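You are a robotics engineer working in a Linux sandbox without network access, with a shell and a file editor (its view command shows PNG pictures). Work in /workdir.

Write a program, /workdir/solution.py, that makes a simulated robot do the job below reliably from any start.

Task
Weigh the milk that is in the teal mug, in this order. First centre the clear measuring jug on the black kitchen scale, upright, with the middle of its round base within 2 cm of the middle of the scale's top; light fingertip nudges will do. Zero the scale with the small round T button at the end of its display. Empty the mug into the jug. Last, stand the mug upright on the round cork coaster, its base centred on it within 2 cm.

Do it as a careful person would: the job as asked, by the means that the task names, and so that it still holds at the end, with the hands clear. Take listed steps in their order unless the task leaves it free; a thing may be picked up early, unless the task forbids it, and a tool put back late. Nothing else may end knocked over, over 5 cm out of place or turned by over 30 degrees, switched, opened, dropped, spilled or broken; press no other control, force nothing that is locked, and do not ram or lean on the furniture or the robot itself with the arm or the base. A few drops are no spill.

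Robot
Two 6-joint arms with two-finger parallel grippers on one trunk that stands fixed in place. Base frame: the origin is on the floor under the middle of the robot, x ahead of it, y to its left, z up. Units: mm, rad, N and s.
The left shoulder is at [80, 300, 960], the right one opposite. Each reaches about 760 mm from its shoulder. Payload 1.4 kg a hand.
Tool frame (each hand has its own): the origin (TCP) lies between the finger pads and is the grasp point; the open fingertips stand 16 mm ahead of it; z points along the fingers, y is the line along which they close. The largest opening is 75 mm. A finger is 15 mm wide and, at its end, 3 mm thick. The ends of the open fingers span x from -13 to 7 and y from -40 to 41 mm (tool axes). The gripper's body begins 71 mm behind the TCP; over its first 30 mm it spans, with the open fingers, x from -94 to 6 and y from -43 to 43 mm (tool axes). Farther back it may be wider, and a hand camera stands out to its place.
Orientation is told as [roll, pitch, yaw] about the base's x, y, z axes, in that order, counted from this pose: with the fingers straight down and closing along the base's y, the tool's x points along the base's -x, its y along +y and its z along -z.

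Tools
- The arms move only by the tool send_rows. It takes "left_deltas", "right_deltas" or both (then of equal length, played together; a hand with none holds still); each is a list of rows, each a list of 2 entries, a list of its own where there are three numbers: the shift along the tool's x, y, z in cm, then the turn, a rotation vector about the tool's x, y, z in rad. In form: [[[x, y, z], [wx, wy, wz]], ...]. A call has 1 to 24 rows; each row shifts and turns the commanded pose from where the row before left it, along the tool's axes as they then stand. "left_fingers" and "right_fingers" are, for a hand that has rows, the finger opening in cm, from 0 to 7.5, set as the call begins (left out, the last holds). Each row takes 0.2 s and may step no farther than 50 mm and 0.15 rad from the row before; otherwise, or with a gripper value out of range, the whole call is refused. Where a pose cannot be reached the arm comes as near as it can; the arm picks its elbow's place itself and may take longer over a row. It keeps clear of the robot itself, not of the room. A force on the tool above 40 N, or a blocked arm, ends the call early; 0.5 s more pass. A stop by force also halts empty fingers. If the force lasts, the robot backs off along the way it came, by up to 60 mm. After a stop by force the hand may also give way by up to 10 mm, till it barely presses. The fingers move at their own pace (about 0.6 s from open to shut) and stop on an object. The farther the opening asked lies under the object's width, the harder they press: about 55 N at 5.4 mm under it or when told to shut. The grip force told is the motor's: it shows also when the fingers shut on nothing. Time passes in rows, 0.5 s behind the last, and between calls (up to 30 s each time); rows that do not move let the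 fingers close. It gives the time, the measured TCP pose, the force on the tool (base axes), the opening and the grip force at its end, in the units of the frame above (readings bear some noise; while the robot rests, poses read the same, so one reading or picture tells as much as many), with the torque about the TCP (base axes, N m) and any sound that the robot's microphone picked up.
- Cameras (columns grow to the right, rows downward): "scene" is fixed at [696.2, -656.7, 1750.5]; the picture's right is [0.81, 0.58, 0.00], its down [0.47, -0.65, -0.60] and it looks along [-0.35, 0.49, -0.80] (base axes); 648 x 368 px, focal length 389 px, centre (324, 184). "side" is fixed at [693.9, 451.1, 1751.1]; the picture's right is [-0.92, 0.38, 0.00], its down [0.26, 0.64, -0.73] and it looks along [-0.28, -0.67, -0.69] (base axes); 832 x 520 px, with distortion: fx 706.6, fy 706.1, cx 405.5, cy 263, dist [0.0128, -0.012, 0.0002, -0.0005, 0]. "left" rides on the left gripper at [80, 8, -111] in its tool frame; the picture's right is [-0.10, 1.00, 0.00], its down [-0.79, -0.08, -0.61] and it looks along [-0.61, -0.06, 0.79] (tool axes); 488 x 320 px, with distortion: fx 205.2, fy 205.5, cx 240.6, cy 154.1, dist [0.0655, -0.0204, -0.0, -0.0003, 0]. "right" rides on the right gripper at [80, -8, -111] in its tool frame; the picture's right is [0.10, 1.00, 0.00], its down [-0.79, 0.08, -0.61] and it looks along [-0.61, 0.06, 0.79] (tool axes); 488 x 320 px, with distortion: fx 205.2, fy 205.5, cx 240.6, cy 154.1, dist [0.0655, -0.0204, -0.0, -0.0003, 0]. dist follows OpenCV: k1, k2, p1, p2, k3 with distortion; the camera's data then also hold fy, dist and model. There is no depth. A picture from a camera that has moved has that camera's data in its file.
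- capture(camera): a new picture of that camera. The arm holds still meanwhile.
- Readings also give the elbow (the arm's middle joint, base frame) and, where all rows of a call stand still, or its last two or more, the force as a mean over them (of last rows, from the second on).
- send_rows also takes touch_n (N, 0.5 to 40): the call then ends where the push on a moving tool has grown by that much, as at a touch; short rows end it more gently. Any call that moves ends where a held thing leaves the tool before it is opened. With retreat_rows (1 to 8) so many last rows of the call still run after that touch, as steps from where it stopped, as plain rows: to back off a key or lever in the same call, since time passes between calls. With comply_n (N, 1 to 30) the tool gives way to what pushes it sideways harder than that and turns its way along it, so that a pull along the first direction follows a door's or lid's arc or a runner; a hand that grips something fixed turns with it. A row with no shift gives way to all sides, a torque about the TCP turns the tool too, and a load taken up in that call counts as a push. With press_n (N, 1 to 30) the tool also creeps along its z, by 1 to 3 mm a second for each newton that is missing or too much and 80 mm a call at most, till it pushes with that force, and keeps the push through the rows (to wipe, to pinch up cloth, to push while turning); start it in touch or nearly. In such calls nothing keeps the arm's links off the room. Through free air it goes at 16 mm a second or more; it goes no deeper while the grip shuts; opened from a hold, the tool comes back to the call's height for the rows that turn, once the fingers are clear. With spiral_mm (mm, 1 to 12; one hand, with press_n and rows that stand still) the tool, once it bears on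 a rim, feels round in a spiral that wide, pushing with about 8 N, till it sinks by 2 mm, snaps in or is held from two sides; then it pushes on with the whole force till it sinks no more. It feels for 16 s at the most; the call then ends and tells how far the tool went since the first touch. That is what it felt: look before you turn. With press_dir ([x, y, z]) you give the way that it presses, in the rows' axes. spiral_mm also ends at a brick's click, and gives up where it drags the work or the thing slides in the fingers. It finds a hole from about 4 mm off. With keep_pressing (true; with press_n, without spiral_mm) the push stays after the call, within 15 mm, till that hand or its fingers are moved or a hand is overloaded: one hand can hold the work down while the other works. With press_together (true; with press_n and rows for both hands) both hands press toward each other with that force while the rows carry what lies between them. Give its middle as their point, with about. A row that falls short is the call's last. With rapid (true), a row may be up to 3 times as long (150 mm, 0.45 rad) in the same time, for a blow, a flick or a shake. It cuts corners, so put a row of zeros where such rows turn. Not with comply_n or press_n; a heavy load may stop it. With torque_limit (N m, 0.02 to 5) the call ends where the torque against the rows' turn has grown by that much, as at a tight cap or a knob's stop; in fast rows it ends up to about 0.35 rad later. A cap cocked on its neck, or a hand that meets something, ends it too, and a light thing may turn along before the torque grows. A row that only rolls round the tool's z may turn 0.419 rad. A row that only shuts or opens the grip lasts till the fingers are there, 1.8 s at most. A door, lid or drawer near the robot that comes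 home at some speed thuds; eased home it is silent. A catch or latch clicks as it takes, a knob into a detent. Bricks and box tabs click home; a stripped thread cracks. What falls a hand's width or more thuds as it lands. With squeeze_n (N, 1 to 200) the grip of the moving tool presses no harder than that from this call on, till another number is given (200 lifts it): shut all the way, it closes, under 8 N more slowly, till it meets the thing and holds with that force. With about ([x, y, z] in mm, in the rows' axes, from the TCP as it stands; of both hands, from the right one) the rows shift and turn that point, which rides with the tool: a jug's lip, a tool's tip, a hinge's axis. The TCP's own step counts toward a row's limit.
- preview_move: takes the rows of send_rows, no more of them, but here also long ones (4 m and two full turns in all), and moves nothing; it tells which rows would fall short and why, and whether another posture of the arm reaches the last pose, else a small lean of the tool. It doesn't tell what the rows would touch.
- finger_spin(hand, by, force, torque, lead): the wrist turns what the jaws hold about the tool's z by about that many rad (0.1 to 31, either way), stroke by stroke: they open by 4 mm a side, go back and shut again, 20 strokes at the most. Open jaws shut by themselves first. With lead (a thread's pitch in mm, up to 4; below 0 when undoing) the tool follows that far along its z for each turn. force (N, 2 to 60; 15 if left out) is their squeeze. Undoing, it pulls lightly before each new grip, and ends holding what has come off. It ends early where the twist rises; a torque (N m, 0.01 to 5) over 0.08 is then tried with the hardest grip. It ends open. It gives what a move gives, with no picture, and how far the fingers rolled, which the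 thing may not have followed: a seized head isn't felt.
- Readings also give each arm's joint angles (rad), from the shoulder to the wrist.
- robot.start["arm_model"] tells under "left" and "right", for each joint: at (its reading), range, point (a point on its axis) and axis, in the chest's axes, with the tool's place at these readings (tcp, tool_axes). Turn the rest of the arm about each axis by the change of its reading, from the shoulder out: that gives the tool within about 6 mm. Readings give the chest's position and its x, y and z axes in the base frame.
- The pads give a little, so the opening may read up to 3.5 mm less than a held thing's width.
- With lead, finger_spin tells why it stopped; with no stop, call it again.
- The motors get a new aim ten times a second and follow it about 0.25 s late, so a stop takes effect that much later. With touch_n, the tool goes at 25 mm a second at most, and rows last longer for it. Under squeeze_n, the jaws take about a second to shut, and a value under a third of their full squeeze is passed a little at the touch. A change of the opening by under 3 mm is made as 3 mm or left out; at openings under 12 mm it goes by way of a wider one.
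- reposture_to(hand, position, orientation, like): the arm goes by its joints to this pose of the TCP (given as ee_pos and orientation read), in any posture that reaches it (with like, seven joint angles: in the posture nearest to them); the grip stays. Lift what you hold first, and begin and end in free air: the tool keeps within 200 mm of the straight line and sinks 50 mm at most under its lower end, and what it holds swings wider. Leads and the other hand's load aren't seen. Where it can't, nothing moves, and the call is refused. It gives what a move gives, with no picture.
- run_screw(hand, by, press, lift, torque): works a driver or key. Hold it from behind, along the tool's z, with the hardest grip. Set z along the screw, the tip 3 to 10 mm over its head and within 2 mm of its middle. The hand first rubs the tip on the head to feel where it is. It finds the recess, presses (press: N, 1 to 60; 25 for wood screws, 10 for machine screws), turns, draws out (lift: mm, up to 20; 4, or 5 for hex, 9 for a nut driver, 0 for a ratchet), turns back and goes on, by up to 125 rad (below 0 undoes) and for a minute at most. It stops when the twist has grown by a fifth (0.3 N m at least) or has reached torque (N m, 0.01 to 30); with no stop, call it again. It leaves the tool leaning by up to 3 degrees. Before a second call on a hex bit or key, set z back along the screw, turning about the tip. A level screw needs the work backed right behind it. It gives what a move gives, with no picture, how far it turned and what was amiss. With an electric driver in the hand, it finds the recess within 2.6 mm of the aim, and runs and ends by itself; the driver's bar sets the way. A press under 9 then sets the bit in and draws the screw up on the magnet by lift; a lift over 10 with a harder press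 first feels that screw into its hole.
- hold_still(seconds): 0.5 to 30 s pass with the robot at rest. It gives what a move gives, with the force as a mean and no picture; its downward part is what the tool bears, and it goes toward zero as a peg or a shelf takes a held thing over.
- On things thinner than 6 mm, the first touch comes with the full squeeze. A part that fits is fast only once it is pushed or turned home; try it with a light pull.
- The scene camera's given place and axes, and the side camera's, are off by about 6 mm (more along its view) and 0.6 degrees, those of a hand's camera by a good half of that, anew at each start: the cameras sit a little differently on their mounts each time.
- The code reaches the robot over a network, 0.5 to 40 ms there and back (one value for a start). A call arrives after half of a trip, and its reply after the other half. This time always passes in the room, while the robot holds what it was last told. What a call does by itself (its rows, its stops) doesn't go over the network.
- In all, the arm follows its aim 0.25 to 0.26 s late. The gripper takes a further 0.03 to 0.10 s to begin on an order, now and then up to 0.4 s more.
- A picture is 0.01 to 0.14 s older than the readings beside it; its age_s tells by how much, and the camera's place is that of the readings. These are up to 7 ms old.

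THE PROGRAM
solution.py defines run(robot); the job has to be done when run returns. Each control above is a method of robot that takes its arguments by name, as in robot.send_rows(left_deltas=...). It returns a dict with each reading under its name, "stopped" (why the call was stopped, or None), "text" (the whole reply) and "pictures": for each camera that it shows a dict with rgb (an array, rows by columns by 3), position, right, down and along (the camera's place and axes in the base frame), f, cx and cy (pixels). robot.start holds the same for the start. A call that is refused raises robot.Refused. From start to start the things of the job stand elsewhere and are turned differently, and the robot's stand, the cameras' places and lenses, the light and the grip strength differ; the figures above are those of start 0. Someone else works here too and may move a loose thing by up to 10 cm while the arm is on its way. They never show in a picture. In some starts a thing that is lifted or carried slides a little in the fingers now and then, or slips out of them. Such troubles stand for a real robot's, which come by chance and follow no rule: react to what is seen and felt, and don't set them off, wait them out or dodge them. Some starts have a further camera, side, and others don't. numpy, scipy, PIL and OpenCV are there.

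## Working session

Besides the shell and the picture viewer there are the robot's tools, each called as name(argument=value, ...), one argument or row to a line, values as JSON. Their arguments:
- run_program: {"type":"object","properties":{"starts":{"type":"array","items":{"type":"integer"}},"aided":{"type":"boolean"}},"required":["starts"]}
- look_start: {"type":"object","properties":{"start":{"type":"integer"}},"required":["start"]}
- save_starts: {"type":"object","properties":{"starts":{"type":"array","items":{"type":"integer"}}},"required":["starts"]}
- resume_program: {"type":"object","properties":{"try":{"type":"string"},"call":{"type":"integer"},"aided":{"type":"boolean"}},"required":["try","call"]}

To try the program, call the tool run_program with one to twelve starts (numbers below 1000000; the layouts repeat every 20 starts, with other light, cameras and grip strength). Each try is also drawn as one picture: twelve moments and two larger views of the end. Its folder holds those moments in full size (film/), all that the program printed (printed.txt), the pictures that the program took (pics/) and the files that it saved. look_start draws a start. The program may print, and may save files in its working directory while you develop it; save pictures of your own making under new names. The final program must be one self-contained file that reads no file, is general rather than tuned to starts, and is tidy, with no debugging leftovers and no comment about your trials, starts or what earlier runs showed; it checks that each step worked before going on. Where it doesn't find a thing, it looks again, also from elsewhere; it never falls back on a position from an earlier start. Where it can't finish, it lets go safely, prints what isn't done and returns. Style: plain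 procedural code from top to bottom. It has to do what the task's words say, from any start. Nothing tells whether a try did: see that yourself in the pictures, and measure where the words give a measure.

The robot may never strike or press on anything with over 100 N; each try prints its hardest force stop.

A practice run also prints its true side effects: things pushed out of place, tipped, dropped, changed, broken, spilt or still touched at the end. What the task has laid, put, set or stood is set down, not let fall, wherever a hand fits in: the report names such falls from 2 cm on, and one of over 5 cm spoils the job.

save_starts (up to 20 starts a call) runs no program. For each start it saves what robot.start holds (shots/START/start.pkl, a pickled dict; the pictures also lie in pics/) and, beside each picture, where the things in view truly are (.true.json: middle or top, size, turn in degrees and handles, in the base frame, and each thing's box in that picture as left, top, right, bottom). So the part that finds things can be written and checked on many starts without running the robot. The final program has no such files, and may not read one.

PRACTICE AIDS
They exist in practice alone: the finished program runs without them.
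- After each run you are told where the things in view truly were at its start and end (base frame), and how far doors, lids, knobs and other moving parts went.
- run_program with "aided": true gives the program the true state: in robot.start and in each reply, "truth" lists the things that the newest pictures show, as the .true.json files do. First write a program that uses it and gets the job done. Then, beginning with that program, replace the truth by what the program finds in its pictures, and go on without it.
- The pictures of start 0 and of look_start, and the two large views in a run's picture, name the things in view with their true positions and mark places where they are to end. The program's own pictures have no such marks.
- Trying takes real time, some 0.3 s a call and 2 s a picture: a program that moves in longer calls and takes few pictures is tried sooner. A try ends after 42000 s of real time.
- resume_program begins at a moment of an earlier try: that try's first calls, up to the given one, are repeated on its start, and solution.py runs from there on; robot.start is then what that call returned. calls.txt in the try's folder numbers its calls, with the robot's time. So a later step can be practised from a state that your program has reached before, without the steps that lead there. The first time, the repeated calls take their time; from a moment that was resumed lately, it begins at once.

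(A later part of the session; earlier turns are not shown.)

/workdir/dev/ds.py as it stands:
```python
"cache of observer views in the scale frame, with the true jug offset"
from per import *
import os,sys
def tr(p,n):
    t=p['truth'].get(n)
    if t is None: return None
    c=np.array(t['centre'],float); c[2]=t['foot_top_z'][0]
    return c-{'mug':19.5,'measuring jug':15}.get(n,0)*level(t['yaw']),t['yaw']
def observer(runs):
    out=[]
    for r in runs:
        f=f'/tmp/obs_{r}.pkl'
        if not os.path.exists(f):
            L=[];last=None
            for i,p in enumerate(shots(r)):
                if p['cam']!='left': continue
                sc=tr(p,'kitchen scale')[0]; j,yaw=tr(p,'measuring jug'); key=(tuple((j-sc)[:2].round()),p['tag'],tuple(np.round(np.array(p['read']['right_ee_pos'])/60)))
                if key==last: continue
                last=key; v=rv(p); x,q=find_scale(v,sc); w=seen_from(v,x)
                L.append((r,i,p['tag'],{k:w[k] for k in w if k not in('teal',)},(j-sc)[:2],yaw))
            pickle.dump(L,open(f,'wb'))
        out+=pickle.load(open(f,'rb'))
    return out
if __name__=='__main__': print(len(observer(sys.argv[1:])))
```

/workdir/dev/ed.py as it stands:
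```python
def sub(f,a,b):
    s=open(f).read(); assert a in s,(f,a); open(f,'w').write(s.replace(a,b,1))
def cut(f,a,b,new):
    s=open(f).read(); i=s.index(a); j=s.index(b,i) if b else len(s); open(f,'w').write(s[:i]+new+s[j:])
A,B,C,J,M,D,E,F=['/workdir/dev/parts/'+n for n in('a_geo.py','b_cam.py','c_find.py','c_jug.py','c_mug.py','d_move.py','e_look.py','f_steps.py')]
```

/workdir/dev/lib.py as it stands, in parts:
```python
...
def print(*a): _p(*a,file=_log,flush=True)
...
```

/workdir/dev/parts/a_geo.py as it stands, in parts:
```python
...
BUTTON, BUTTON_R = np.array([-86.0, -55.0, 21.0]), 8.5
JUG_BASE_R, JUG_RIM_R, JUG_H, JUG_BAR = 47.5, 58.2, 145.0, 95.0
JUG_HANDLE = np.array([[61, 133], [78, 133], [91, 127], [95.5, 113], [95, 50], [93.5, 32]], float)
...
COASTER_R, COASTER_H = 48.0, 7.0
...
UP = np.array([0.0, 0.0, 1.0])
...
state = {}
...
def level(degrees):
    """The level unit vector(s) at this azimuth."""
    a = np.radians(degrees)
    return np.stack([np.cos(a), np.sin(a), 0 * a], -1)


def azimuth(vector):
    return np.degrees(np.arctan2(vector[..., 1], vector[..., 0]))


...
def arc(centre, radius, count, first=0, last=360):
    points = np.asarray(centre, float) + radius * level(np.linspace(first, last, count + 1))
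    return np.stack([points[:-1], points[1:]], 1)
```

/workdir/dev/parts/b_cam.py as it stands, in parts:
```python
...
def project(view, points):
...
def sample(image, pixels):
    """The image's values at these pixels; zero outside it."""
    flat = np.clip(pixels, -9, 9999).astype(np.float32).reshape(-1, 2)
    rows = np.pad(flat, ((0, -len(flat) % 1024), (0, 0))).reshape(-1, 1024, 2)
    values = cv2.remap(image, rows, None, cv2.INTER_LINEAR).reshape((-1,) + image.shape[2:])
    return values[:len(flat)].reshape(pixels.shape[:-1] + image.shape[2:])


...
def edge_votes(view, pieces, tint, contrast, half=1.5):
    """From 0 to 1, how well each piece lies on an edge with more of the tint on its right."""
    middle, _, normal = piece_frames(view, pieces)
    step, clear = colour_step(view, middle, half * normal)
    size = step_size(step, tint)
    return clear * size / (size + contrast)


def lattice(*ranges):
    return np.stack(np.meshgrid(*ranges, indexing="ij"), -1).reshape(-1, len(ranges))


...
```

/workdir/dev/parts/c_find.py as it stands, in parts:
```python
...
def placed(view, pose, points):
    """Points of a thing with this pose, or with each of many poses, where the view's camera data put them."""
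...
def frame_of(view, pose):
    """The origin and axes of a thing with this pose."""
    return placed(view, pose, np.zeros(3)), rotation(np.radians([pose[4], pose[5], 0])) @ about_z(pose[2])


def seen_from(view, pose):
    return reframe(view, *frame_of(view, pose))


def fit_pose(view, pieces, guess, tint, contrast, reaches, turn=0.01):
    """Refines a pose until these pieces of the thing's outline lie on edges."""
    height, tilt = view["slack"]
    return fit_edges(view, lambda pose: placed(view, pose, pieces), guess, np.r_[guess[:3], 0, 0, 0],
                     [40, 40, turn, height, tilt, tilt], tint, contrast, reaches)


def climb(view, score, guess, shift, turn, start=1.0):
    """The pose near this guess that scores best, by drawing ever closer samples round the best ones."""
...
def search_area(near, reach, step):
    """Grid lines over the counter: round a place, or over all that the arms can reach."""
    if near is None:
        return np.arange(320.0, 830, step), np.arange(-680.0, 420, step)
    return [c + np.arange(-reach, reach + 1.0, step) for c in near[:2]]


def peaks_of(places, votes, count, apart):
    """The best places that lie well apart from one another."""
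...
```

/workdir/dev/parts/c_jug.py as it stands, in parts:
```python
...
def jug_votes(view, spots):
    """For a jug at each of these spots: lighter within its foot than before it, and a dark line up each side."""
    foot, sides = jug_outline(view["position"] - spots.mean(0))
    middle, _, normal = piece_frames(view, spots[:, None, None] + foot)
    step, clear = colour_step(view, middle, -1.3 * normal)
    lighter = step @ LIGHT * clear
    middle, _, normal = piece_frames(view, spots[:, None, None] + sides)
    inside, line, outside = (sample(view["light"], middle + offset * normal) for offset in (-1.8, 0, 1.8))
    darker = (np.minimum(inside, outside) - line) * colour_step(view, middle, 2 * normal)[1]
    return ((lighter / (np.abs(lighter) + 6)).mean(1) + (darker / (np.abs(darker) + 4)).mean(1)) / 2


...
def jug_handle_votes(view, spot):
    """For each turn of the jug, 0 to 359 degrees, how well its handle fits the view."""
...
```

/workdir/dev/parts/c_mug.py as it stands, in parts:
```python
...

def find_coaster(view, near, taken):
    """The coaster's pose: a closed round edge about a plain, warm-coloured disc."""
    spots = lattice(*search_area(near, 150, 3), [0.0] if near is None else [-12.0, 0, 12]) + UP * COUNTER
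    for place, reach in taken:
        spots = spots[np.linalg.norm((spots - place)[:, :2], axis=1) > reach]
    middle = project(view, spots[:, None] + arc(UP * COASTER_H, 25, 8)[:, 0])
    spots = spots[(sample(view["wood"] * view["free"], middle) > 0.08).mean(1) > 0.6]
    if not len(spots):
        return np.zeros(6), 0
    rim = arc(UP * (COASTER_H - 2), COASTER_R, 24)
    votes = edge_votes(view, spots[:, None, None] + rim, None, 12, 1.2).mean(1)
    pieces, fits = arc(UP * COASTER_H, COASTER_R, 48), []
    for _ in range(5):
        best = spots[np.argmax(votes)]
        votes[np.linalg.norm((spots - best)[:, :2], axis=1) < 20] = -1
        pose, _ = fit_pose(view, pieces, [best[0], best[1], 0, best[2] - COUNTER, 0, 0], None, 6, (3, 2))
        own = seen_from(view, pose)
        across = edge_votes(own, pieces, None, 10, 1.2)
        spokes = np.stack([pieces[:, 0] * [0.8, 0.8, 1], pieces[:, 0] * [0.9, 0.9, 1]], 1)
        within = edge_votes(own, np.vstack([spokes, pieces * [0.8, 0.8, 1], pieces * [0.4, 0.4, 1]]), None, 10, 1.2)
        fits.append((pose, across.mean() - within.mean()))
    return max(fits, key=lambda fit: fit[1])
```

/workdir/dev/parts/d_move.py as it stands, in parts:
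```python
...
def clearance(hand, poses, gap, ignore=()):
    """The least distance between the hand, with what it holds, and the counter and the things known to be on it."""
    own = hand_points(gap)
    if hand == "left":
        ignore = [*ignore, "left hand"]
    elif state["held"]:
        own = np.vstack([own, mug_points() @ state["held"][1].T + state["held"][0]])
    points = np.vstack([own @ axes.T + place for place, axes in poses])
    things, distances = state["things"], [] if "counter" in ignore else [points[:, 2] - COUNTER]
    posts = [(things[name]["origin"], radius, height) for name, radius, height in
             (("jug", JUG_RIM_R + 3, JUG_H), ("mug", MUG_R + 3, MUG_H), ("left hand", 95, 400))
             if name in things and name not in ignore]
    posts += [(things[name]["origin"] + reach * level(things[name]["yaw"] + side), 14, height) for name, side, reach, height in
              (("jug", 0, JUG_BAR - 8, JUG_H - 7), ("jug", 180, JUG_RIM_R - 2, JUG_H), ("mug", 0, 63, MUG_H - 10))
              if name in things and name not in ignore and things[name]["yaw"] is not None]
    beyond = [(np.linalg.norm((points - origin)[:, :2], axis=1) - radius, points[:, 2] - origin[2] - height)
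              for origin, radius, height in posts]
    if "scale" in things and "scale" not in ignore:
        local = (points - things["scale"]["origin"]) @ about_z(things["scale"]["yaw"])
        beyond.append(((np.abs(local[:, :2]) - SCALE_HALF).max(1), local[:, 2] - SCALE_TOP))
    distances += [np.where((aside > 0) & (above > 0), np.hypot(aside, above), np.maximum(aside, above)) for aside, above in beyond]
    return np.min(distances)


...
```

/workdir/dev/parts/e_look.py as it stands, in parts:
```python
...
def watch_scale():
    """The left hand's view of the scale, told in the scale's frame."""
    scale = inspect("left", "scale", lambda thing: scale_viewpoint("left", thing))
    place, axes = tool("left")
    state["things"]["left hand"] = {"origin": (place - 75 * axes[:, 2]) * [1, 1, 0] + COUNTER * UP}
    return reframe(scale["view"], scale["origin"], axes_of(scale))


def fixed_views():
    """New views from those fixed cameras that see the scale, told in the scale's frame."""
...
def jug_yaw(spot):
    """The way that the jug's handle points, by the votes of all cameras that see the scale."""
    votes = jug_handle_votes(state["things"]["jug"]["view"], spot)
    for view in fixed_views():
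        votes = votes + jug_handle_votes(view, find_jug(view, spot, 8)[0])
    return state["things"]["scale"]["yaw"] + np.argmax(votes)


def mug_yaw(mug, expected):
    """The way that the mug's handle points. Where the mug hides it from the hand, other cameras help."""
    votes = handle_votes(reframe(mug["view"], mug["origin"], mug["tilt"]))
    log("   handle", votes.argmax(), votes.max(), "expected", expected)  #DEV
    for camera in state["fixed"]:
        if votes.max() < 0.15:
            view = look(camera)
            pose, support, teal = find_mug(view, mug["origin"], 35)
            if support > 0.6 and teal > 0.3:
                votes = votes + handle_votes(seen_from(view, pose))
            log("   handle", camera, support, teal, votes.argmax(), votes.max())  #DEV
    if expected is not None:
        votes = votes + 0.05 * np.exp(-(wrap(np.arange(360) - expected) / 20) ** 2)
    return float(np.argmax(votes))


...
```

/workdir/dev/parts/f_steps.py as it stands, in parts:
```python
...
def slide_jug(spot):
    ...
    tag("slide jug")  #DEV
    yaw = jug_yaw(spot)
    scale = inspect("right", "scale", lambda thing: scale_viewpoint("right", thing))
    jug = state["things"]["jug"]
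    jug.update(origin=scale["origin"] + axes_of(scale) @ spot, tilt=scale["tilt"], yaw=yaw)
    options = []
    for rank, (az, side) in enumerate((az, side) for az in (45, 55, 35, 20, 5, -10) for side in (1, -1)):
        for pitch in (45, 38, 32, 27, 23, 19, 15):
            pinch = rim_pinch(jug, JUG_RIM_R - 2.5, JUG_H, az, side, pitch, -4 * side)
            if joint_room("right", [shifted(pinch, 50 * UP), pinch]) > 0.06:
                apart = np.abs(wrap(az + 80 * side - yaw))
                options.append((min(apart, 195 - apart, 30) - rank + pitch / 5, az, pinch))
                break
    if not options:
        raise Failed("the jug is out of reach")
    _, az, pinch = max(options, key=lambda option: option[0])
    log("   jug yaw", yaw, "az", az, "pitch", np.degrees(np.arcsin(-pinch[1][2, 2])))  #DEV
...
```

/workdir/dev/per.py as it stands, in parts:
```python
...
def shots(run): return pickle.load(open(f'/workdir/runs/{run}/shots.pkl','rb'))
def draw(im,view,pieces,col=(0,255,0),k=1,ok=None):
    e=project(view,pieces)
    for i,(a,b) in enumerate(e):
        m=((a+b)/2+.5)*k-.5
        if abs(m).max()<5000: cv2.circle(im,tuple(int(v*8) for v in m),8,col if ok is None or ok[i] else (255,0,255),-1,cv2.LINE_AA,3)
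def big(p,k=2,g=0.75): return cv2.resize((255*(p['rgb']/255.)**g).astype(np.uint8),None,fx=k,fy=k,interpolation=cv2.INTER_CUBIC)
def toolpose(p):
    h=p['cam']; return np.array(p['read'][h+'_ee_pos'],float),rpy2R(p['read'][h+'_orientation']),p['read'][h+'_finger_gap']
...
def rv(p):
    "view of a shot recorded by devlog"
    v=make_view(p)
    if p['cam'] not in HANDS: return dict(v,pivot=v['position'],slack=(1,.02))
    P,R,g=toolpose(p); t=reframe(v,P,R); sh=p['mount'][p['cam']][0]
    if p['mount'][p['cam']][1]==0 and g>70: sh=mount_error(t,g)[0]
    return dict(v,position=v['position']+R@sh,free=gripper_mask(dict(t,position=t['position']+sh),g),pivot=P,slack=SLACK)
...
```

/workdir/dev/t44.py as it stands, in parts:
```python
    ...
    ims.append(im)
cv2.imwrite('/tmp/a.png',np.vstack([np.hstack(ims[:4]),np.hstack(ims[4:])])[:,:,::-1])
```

```bash
cd /workdir/dev && python - <<'EOF'
from ed import *
sub(D,'("jug", JUG_RIM_R + 3, JUG_H)','("jug", JUG_RIM_R + 5, JUG_H)')
sub(D,'("jug", 180, JUG_RIM_R - 2, JUG_H)','("jug", 180, JUG_RIM_R, JUG_H)')
sub(F,'JUG_RIM_R - 2.5, JUG_H','JUG_RIM_R, JUG_H')
cut(E,'    votes = jug_handle_votes(state','def mug_yaw','''    shifts = lattice([-2.5, 0, 2.5], [-2.5, 0, 2.5], [0])
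    votes = sum(np.max([jug_handle_votes(view, spot + shift) for shift in shifts], 0)
                for view in fixed_views() or [watch_scale()])
    return state["things"]["scale"]["yaw"] + np.argmax(votes)


''')
EOF
cat > t47.py <<'EOF'
from ds import *
ims=[]
for run in '009_start0 010_start0 011_start6 011_start8 011_start15'.split():
    S=shots(run)
    for i,p in enumerate(S):
        if p['tag']=='stand' and p['cam']=='right':
            c=tr(p,'coaster'); m=tr(p,'mug'); print(run,i,p['read']['right_finger_gap'],c and c[0],m and m[0]-c[0],np.degrees(np.arcsin(-toolpose(p)[1][2,2])).round())
            im=big(p,1)[::-1,::-1].copy(); cv2.putText(im,f'{run[2:]} {i}',(5,20),0,.6,(0,255,0),2); ims.append(im)
ims=[x for x in ims][:20]
while len(ims)%4: ims.append(ims[0]*0)
cv2.imwrite('/tmp/a.png',np.vstack([np.hstack(ims[i:i+4]) for i in range(0,len(ims),4)])[:,:,::-1])
EOF
OMP_NUM_THREADS=1 python t47.py
```

```text
009_start0 54 10.1 [ 455. -448.  920.] [149.3  56.3  56. ] 36.0
009_start0 56 10.1 [ 455. -448.  920.] [-13.4  15.3  61. ] 35.0
009_start0 58 10.1 [ 455. -448.  920.] [-77.1 -48.8  62. ] 35.0
009_start0 59 10.1 [ 455. -448.  920.] [-10.6  -0.3  67. ] 35.0
009_start0 61 10.1 [ 455. -448.  920.] [-84.1  60.3  62. ] 35.0
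009_start0 62 10.1 [ 455. -448.  920.] [-11.6   4.7  65. ] 36.0
009_start0 63 10.1 [ 455. -448.  920.] [-11.6   4.7  65. ] 36.0
009_start0 65 10.1 [ 455. -448.  920.] [-1.4 15.3 64. ] 35.0
009_start0 67 10.1 [ 455. -448.  920.] [-1.4 15.3 64. ] 35.0
009_start0 68 10.1 [ 455. -448.  920.] [-1.4 15.3 64. ] 35.0
009_start0 70 10.1 [ 455. -448.  920.] [-5.5 12.  61. ] 35.0
009_start0 72 10.1 [ 455. -448.  920.] [-68.9  68.9  64. ] 35.0
009_start0 73 10.1 [ 455. -448.  920.] [-12.5   6.   61. ] 36.0
009_start0 74 10.1 [ 455. -448.  920.] [-12.5   6.   61. ] 36.0
009_start0 76 10.1 [ 455. -448.  920.] [-87.9  69.9  65. ] 35.0
009_start0 77 10.1 [ 455. -448.  920.] [-13.5   6.   62. ] 36.0
009_start0 79 10.1 [ 455. -448.  920.] [-81.   62.6  64. ] 35.0
009_start0 80 10.1 [ 455. -448.  920.] [-11.5   6.   63. ] 35.0
009_start0 81 10.1 [ 455. -448.  920.] [-11.5   6.   63. ] 35.0
010_start0 58 10.1 [ 455. -448.  920.] [-71.5  34.   72. ] 31.0
010_start0 59 10.1 [ 455. -448.  920.] [-71.5  34.   72. ] 31.0
010_start0 60 10.1 [ 455. -448.  920.] [-22.6   7.7  49. ] 33.0
010_start0 61 10.1 [ 455. -448.  920.] [ 7.3 -4.7 24. ] 31.0
010_start0 62 10.1 [ 455. -448.  920.] [ 9.3 -4.7  6. ] 30.0
010_start0 64 50.1 [ 455. -448.  920.] [ 9.3 -6.7  7. ] 32.0
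011_start6 32 9.1 [ 509. -360.  920.] [-82.6   3.6  87. ] 28.0
011_start6 35 9.1 [ 509. -360.  920.] [-82.6   3.6  87. ] 28.0
011_start6 38 9.1 [ 509. -360.  920.] [-64.5  59.3 120. ] 28.0
011_start6 39 9.1 [ 509. -360.  920.] [-79.6   6.6  80. ] 29.0
011_start6 42 9.1 [ 509. -360.  920.] [-141.2  282.5  109. ] 29.0
011_start6 43 9.1 [ 509. -360.  920.] [-84.6   2.6  83. ] 28.0
011_start6 46 9.1 [ 509. -360.  920.] [-104.2 -104.9  112. ] 28.0
011_start6 47 9.1 [ 509. -360.  920.] [-82.6   3.6  80. ] 29.0
011_start6 50 9.1 [ 509. -360.  920.] [-82.3 159.4 116. ] 28.0
011_start6 51 9.1 [ 509. -360.  920.] [-81.6   4.6  81. ] 29.0
011_start8 34 9.3 [ 483. -403.  920.] [-76.1  16.3  69. ] 32.0
011_start8 35 9.3 [ 483. -403.  920.] [-76.1  16.3  69. ] 32.0
011_start8 36 9.3 [ 483. -403.  920.] [-28.1  10.3  51. ] 29.0
011_start8 37 75.1 [ 483. -403.  920.] [33.1  8.9  7. ] 40.0
011_start15 42 9.5 [ 396. -468.  920.] [-80.1  49.4  71. ] 32.0
011_start15 45 9.5 [ 396. -468.  920.] [-80.1  49.4  71. ] 32.0
011_start15 48 9.5 [ 396. -468.  920.] [ 51.5 168.7 112. ] 31.0
011_start15 49 9.5 [ 396. -468.  920.] [-77.1  48.4  77. ] 31.0
011_start15 52 9.5 [ 396. -468.  920.] [-19.4 390.7 104. ] 32.0
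011_start15 53 9.5 [ 396. -468.  920.] [-78.9  50.7  81. ] 31.0
011_start15 54 9.5 [ 396. -468.  920.] [-63.1  38.4  79. ] 31.0
011_start15 57 9.5 [ 396. -468.  920.] [ 14.1   9.7 104. ] 32.0
011_start15 58 9.5 [ 396. -468.  920.] [-63.2  33.1  76. ] 31.0
011_start15 59 9.5 [ 396. -468.  920.] [-63.2  33.1  76. ] 31.0
011_start15 62 9.5 [ 396. -468.  920.] [ 35.6 271.7 107. ] 31.0
011_start15 63 9.5 [ 396. -468.  920.] [-76.1  48.4  76. ] 31.0
011_start15 64 9.5 [ 396. -468.  920.] [-62.2  34.1  74. ] 31.0
```

View /tmp/a.png

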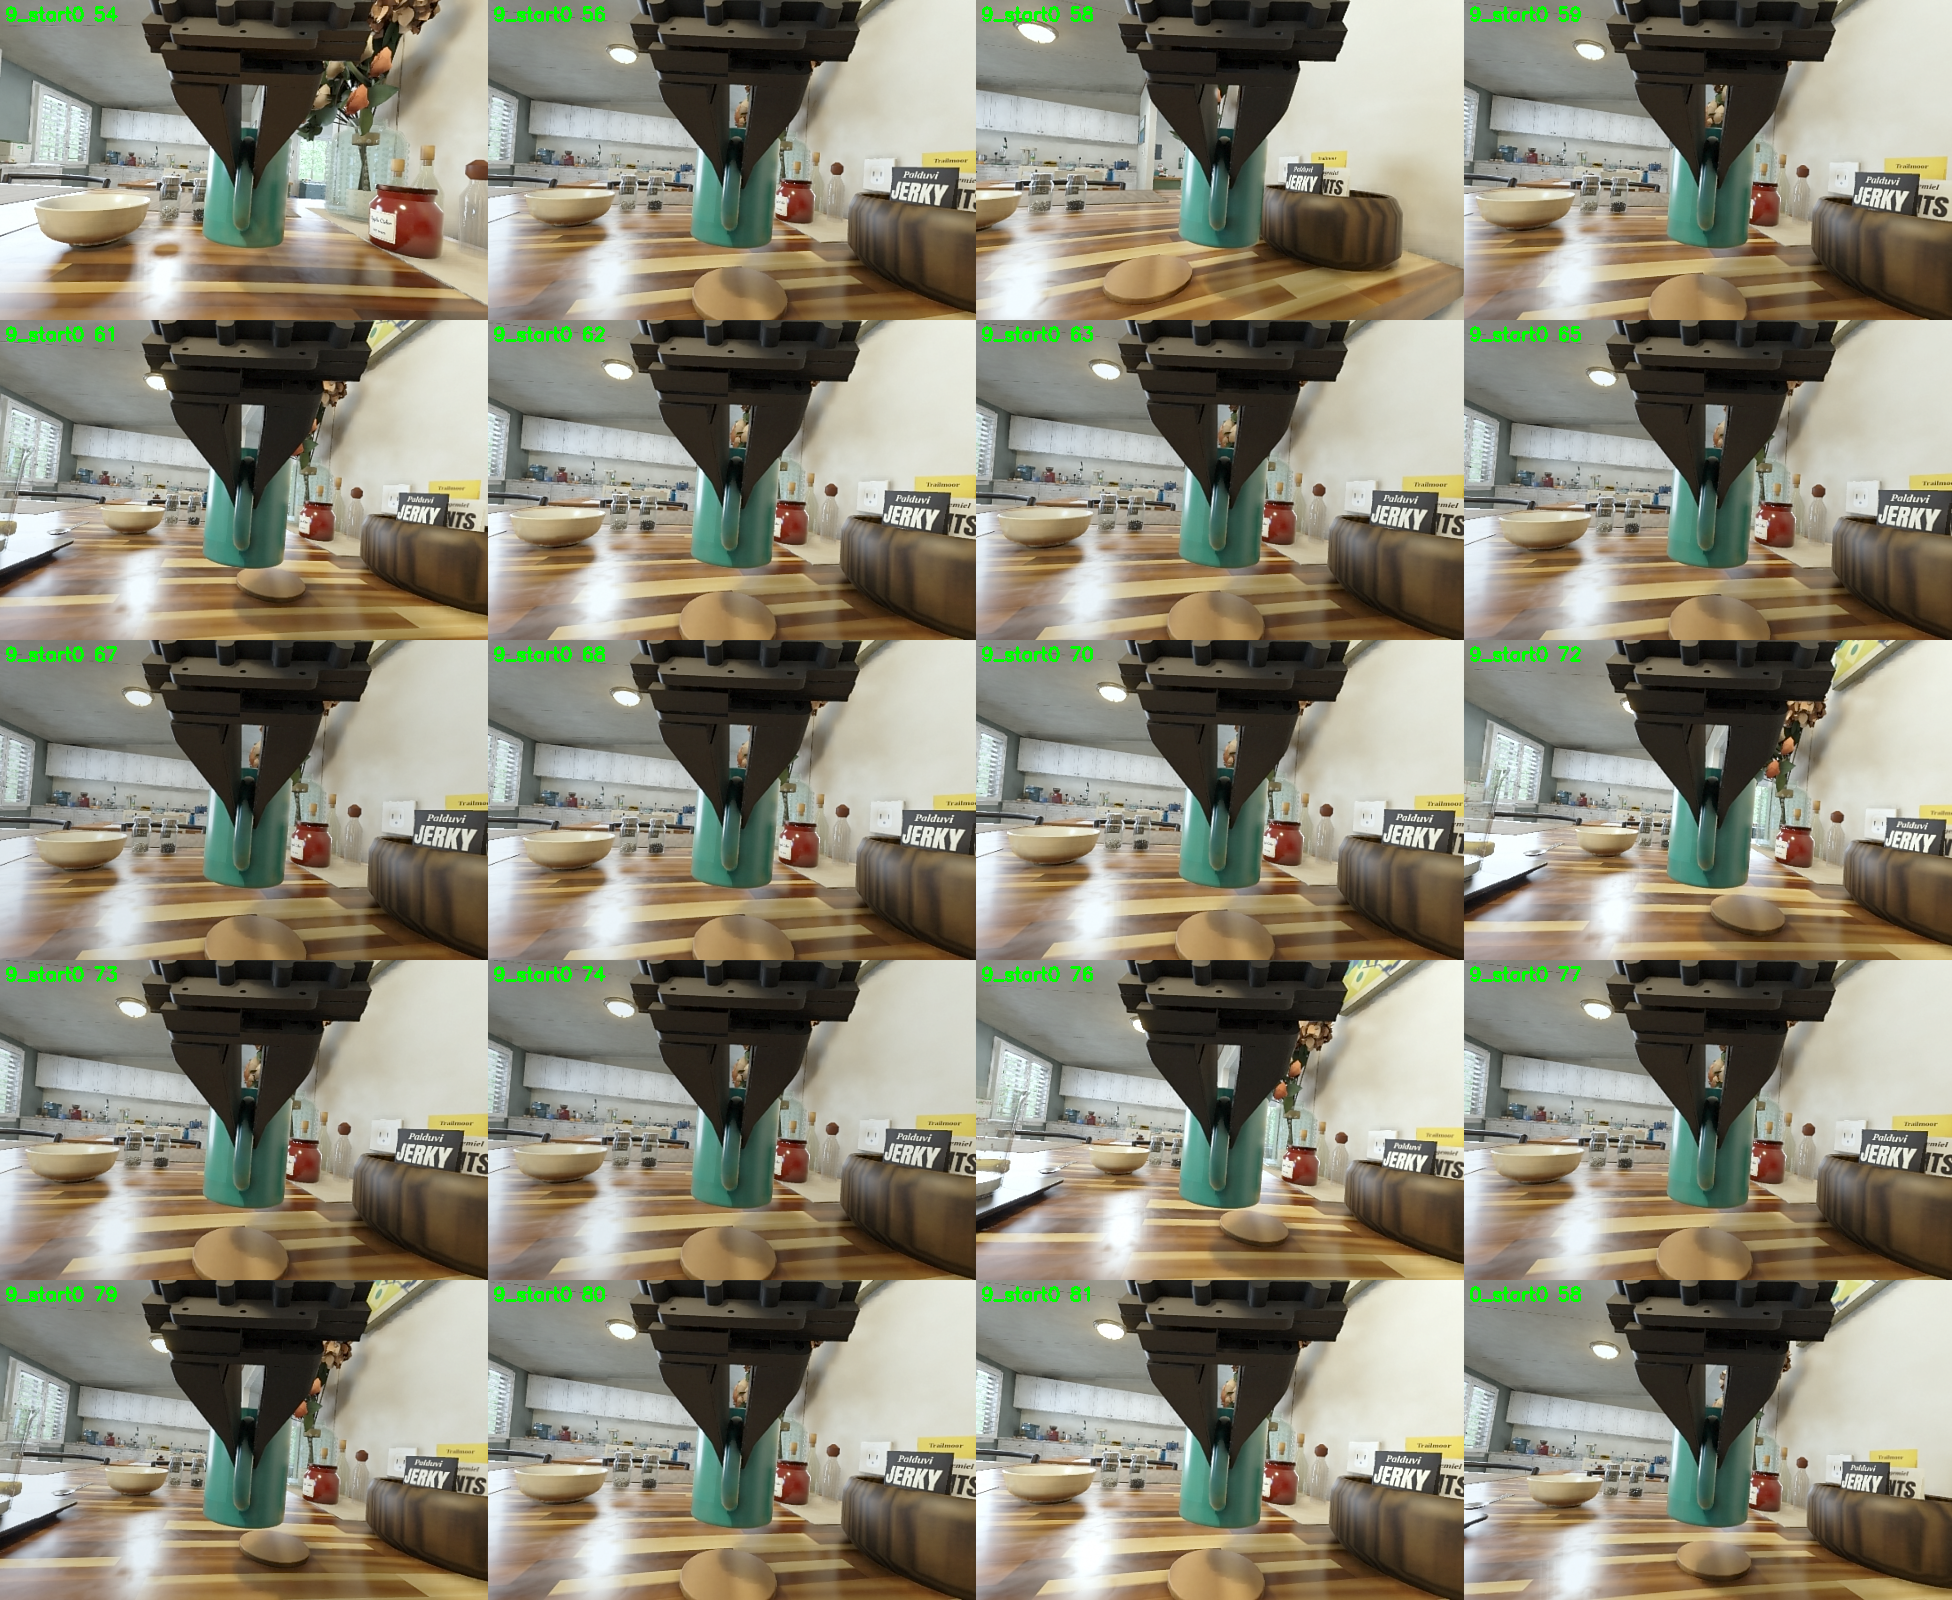

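```bash
cd /workdir/dev && python - <<'EOF'
from ed import *
cut(M,"def find_coaster",None,'''def coaster_outline(camera, count):
    """The coaster's silhouette from this point of its frame: the far half of its top, the near half of its foot."""
    facing = azimuth(camera)
    return np.vstack([arc(UP * 1.5, COASTER_R, count, facing - 90, facing + 90),
                      arc(UP * (COASTER_H - 0.5), COASTER_R - 0.5, count, facing + 90, facing + 270)])


def coaster_votes(view, poses, half):
    """For a coaster with each of these poses: edges round it, and a plain, warm-coloured top."""
    rim = placed(view, poses, coaster_outline(view["position"] - placed(view, poses.mean(0), np.zeros(3)), 12))
    seen = sample(view["free"], project(view, rim.mean(-2))).mean(1)
    edges = edge_votes(view, rim, None, 8 * half, half).mean(1)
    disc = np.vstack([arc(UP * COASTER_H, radius, count)[:, 0] for radius, count in ((12, 4), (25, 8), (36, 12))])
    top = project(view, placed(view, poses, disc))
    return (edges - sample(view["rough"] * view["free"], top).mean(1)) / np.maximum(seen, 0.75)


def find_coaster(view, near, reach, taken):
    """The coaster's pose and its votes. Places that other things take up are left out."""
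    slopes = [cv2.Sobel(view["colour"], -1, *order, scale=0.3) for order in ((1, 0), (0, 1))]
    slope = np.sqrt((np.array(slopes) ** 2).sum(0).mean(-1))
    view = dict(view, rough=np.where(view["wood"] > 0.08, slope / (slope + 12), 0.5).astype(np.float32))
    spots = lattice(*search_area(near, reach, 4))
    for place, size in taken:
        spots = spots[np.linalg.norm(spots - place[:2], axis=1) > size]
    across = np.cross(UP, view["axes"][2])[:2]
    errors = np.unique(np.round(lattice([-1.4, 0, 1.4], [-1.4, -0.7, 0, 0.7, 1.4]) * view["slack"]) * (view["slack"][0] > 1), axis=0)
    rough = []
    for height, tilt in errors:
        poses = np.c_[spots, np.tile([0, height, *tilt * across / np.linalg.norm(across)], (len(spots), 1))]
        votes = coaster_votes(view, poses, 2 if len(errors) > 1 else 1.3)
        rough += [np.r_[pose, coaster_votes(view, pose[None], 2)] for pose in peaks_of(poses, votes, 4, 25)]
    rough = np.array(rough)
    fits = []
    for guess in peaks_of(rough[:, :6], rough[:, 6], 4, 25):
        pose = climb(view, lambda tries: coaster_votes(view, tries, 1.3), guess, 6, 0.01, 0.6)[0]
        pose = fit_pose(view, coaster_outline(seen_from(view, pose)["position"], 24), pose, None, 6, (2,))[0]
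        fits.append((pose, coaster_votes(view, pose[None], 1.3)[0]))
    state["rival"] = max([fit[1] for fit in fits if np.linalg.norm((fit[0] - max(fits, key=lambda fit: fit[1])[0])[:2]) > 40] + [0])  #DEV
    return max(fits, key=lambda fit: fit[1])
''')
EOF
cat > t48.py <<'EOF'
from ds import *
import time
ims=[]
for run,idx in (('009_start0',(54,56,58,59,61,72)),('010_start0',(58,60,61)),('011_start6',(32,38,39,43)),('011_start8',(34,36)),('011_start15',(42,49,54,58,64))):
    S=shots(run)
    for i in idx:
        p=S[i]; c=tr(p,'coaster')[0]; m=tr(p,'mug')[0]; v=rv(p); t=time.time()
        v['free']=v['free']*cv2.erode((v['teal']<.3).astype(np.float32),np.ones((5,5)))
        x,q=find_coaster(v,c,150,[]); O,Ax=frame_of(v,x)
        im=big(p,2); draw(im,seen_from(v,x),coaster_outline(seen_from(v,x)['position'],24),k=2)
        im=im[::-1,::-1][380:,200:800].copy(); cv2.putText(im,f'{run[2:]} {i} {q:.2f} {state["rival"]:.2f}',(5,20),0,.6,(0,255,0),2); ims.append(im)
        print(run[2:],i,(O-c).round(),x[3:],'%.2f %.2f %.1fs'%(q,state['rival'],time.time()-t))
while len(ims)%3: ims.append(ims[0]*0)
cv2.imwrite('/tmp/a.png',np.vstack([np.hstack(ims[i:i+3]) for i in range(0,len(ims),3)])[:,:,::-1])
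EOF
OMP_NUM_THREADS=1 python t48.py
```

```text
9_start0 54 [ 121. -102.    3.] [ 0.4 -0.9 -0.1] 0.18 0.15 1.2s
9_start0 56 [ 8. -8.  7.] [ 7.8 -1.   0.8] 0.34 0.32 1.1s
9_start0 58 [ 9. -9.  8.] [11.4 -1.5  1.4] 0.49 0.27 1.1s
9_start0 59 [118. -69.  28.] [ 3.1 -5.  -5.5] 0.27 0.24 1.1s
9_start0 61 [ 87. -16.  10.] [ 2.8 -3.6 -0.5] 0.30 0.23 1.1s
9_start0 72 [82. 66. 23.] [ 3.6  1.6 -5.4] 0.36 0.31 1.1s
0_start0 58 [11. -9.  9.] [10.2 -1.2  1.1] 0.38 0.33 1.1s
0_start0 60 [ 8. -8.  8.] [ 9.4 -1.1  1.1] 0.39 0.33 1.1s
0_start0 61 [151. -31. -14.] [ 1.3 -0.4  4.2] 0.34 0.33 1.2s
1_start6 32 [ 3.  5. -8.] [5.6 0.6 5.2] 0.29 0.19 1.0s
1_start6 38 [ 1. 30.  2.] [ 2.5 -0.7  0.3] 0.19 0.16 1.0s
1_start6 39 [  9.   3. -10.] [-0.1  1.4  3.9] 0.41 0.30 1.0s
1_start6 43 [  6.   5. -11.] [0.6 0.9 4.4] 0.35 0.25 1.0s
1_start8 34 [12.  2. -1.] [5.4 0.7 2.5] 0.40 0.17 1.2s
1_start8 36 [11.  3. -1.] [3.4 0.6 2.3] 0.38 0.25 1.1s
1_start15 42 [ 61. -26.  24.] [ 3.4 -9.  -1.8] 0.34 0.32 1.1s
1_start15 49 [ 70. -34.  29.] [ 9.1 -4.8 -3.5] 0.35 0.32 1.0s
1_start15 54 [153. -94.   8.] [ 3.5 -1.8 -0. ] 0.29 0.25 1.0s
1_start15 58 [ 66. -51.  33.] [ 8.4 -9.7 -2.5] 0.31 0.22 1.0s
1_start15 64 [ 96. -27.  23.] [ 7.6 -1.5 -3.7] 0.35 0.29 1.0s
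```

View /tmp/a.png

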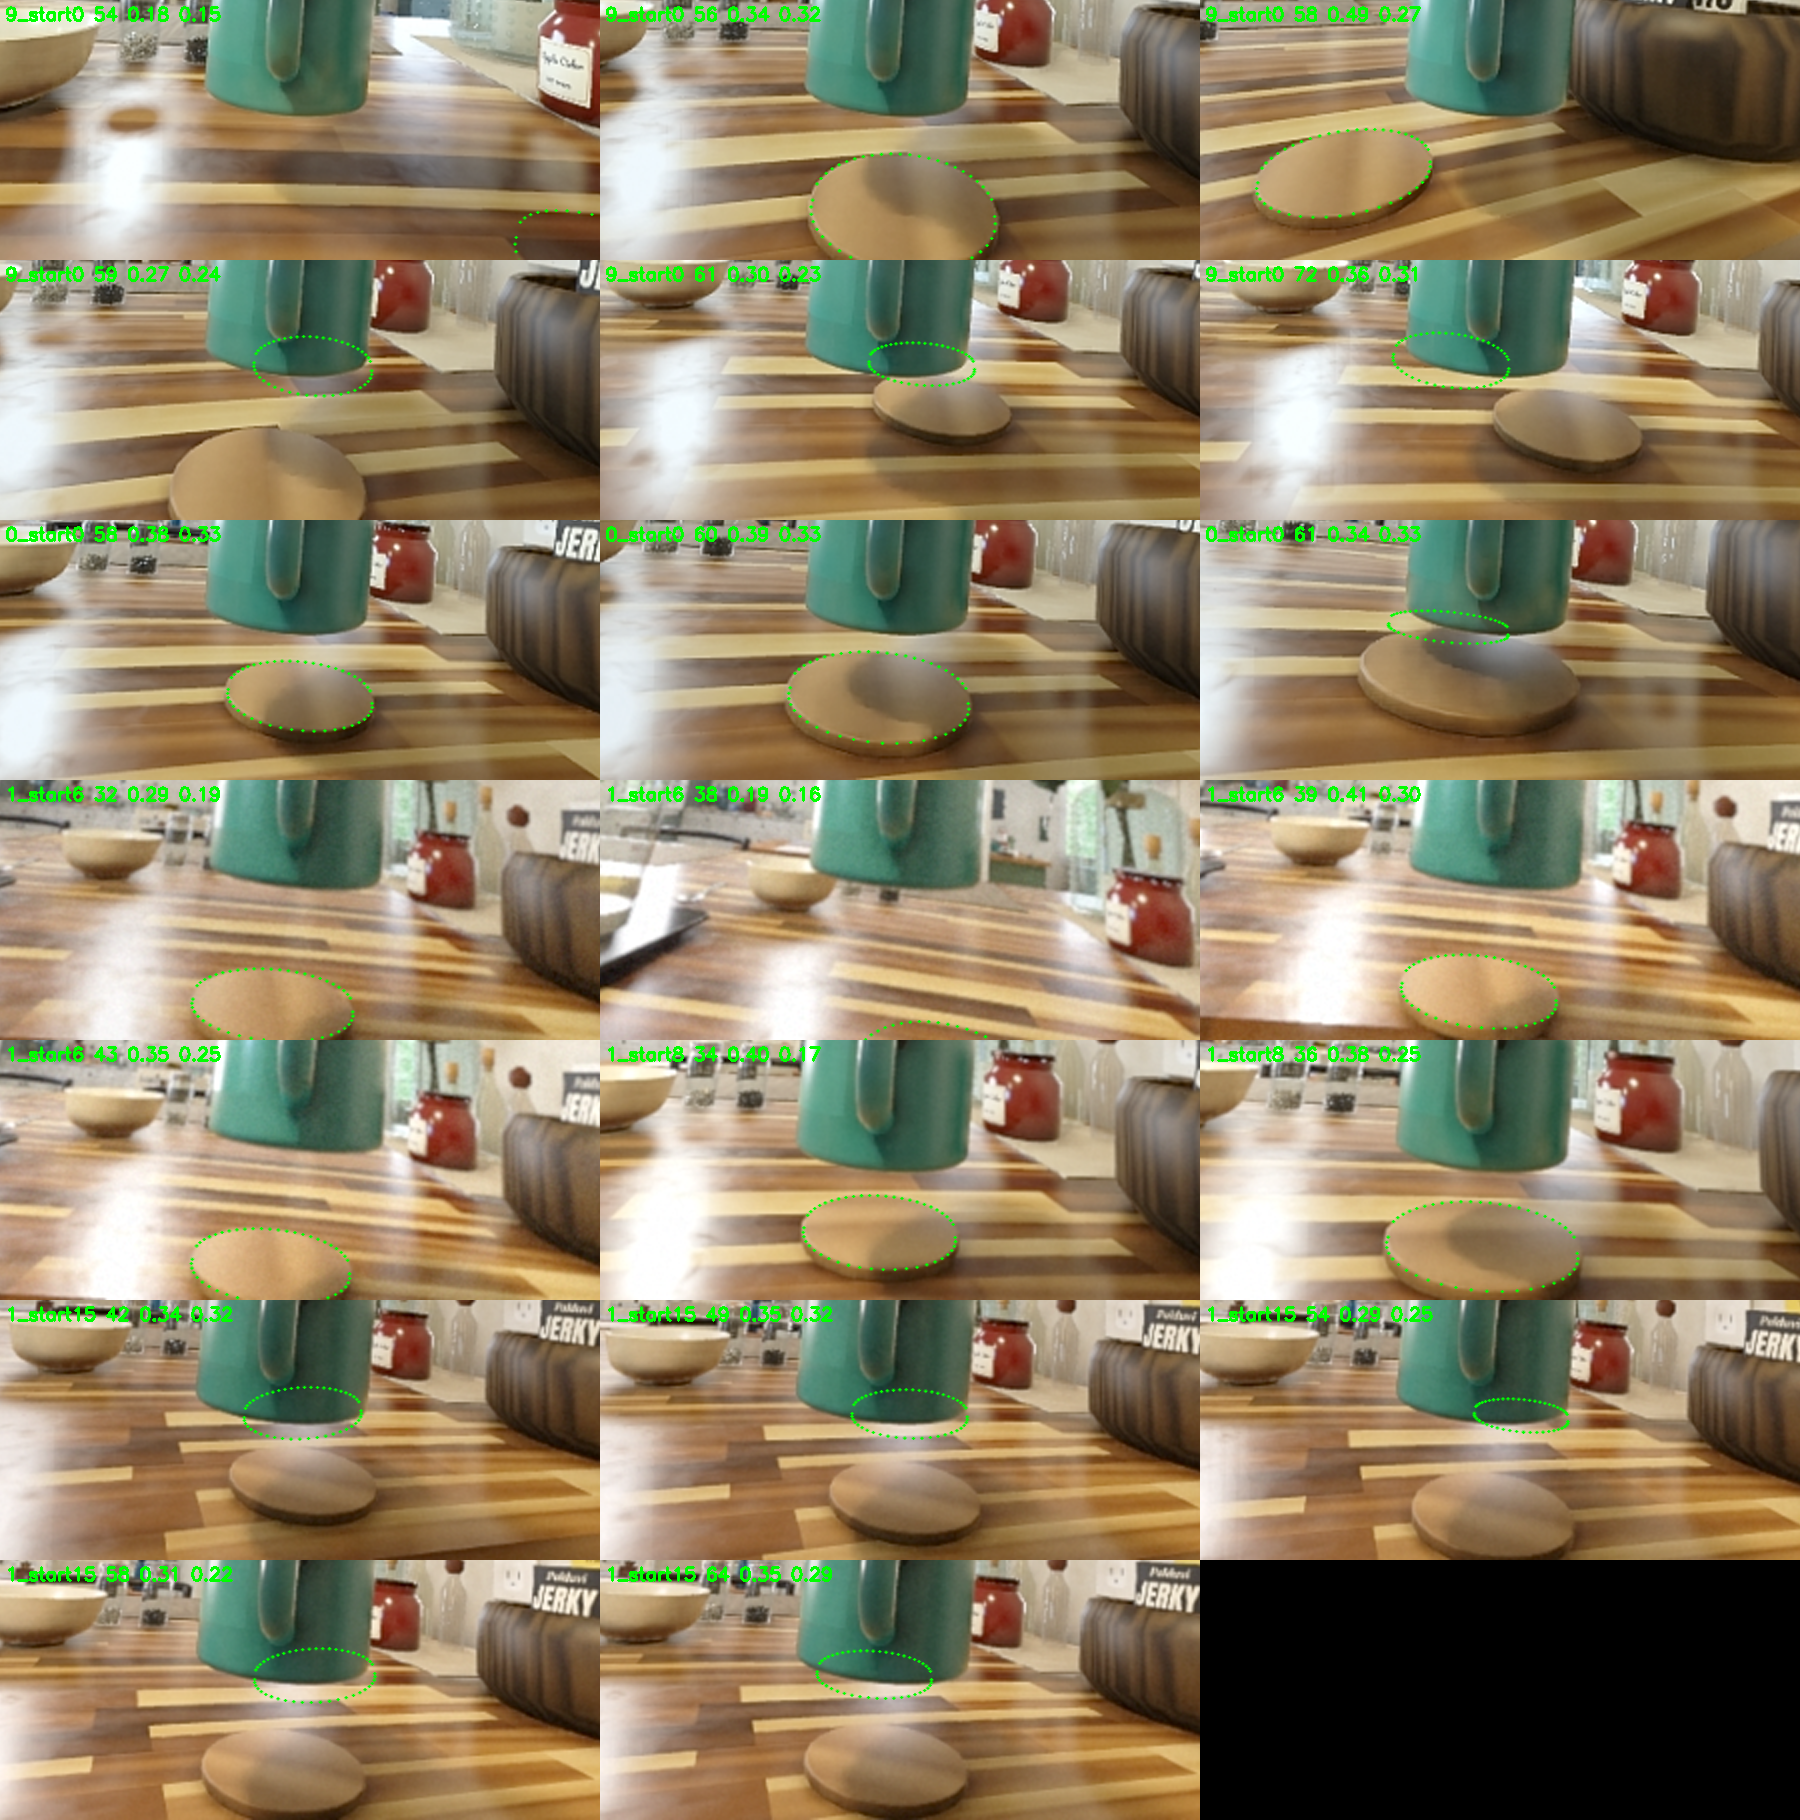

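```bash
cd /workdir/dev && python - <<'EOF'
from ed import *
cut(M,"def coaster_outline",None,'''def coaster_votes(view, poses, half):
    """For a coaster with each of these poses: an edge round its top, which is plain and warm-coloured."""
    edges = edge_votes(view, placed(view, poses, arc(UP * COASTER_H, COASTER_R - 1, 28)), None, 6 * half, half)
    disc = np.vstack([arc(UP * COASTER_H, radius, count)[:, 0] for radius, count in ((11, 4), (24, 9), (36, 15))])
    return edges.mean(1) + sample(view["plain"], project(view, placed(view, poses, disc))).mean(1) - 0.5


def find_coaster(view, near, taken):
    """The coaster's pose and its votes. Places that other things take up are left out."""
    slopes = [cv2.Sobel(view["colour"], -1, *order, scale=0.3) for order in ((1, 0), (0, 1))]
    slope = np.sqrt((np.array(slopes) ** 2).sum(0).mean(-1))
    free = view["free"] * cv2.erode((view["teal"] < 0.3).astype(np.float32), np.ones((5, 5)))
    view = dict(view, free=free, plain=free * (view["wood"] > 0.05) * (0.5 - slope / (slope + 12)))
    spots = lattice(*search_area(near, 150, 4))
    for place, size in taken:
        spots = spots[np.linalg.norm(spots - place[:2], axis=1) > size]
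    across = level(azimuth(view["axes"][2]) + 90)[:2]
    errors = [(0, 0)] if view["slack"][0] < 2 else lattice([-10, 0, 10], [-5, -2.5, 0, 2.5, 5])
    rough = []
    for height, tilt in errors:
        poses = np.c_[spots, np.tile([0, height, *tilt * across], (len(spots), 1))]
        rough += peaks_of(poses, coaster_votes(view, poses, 2 if len(errors) > 1 else 1.3), 4, 25)
    fits = [climb(view, lambda tries: coaster_votes(view, tries, 1.3), guess, 6, 0.01, 0.6)
            for guess in peaks_of(np.array(rough), coaster_votes(view, np.array(rough), 2), 4, 25)]
    state["rival"] = max([fit[1] for fit in fits if np.linalg.norm((fit[0] - max(fits, key=lambda fit: fit[1])[0])[:2]) > 40] + [0])  #DEV
    return max(fits, key=lambda fit: fit[1])
''')
s=open('t48.py').read()
s=s.replace("        v['free']=v['free']*cv2.erode((v['teal']<.3).astype(np.float32),np.ones((5,5)))\n","").replace("c,150,[]","c,[]").replace("coaster_outline(seen_from(v,x)['position'],24)","arc(UP*7,47,48)")
open('t48.py','w').write(s)
EOF
OMP_NUM_THREADS=1 python t48.py
```

```text
9_start0 54 [ 167. -141.   13.] [ 2.7 -4.2  3.4] 0.22 0.19 1.2s
9_start0 56 [-2. -3. 11.] [ 8.5 -1.7 -0.9] 0.40 0.34 1.1s
9_start0 58 [-3. -6. 11.] [ 9.2 -3.  -1.1] 0.57 0.28 1.2s
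9_start0 59 [  40. -109.   11.] [ 4.1 -0.5 -3.3] 0.29 0.29 1.2s
9_start0 61 [ 49. -35. -21.] [-2.6 -3.8  7. ] 0.32 0.31 1.1s
9_start0 72 [-3. -3. 11.] [ 5.1 -3.  -0.6] 0.49 0.33 1.2s
0_start0 58 [-1. -4. 10.] [ 5.5 -1.9 -1.3] 0.46 0.29 1.1s
0_start0 60 [-2. -4. 10.] [ 6.4 -2.6 -1.6] 0.45 0.30 1.1s
0_start0 61 [16. -0. -0.] [-0.8  3.2 -1.3] 0.32 0.30 1.1s
1_start6 32 [-5.  6. -7.] [-2.3  0.7  2.1] 0.38 0.25 0.9s
1_start6 38 [170. -43.  22.] [ 1.3 -0.5 -4. ] 0.24 0.20 1.0s
1_start6 39 [-4.  4. -7.] [-4.2  0.4  1.3] 0.46 0.33 0.9s
1_start6 43 [-4.  6. -8.] [-3.4  1.1  2.1] 0.37 0.00 0.9s
1_start8 34 [0. 4. 1.] [ 0.8  0.1 -0.1] 0.47 0.36 1.0s
1_start8 36 [-0.  5.  1.] [ 0.7  0.1 -0.1] 0.47 0.33 1.1s
1_start15 42 [-5.  2.  0.] [-0.1  1.6 -1.1] 0.36 0.25 1.0s
1_start15 49 [-4.  2. -1.] [-0.4  1.3 -0.6] 0.37 0.24 1.0s
1_start15 54 [-6.  3.  2.] [4.1 1.5 0.5] 0.39 0.28 1.0s
1_start15 58 [-6.  3.  1.] [ 1.9  1.2 -0.1] 0.40 0.28 1.0s
1_start15 64 [-4.  2.  1.] [ 0.5  0.4 -0.5] 0.40 0.28 1.1s
```

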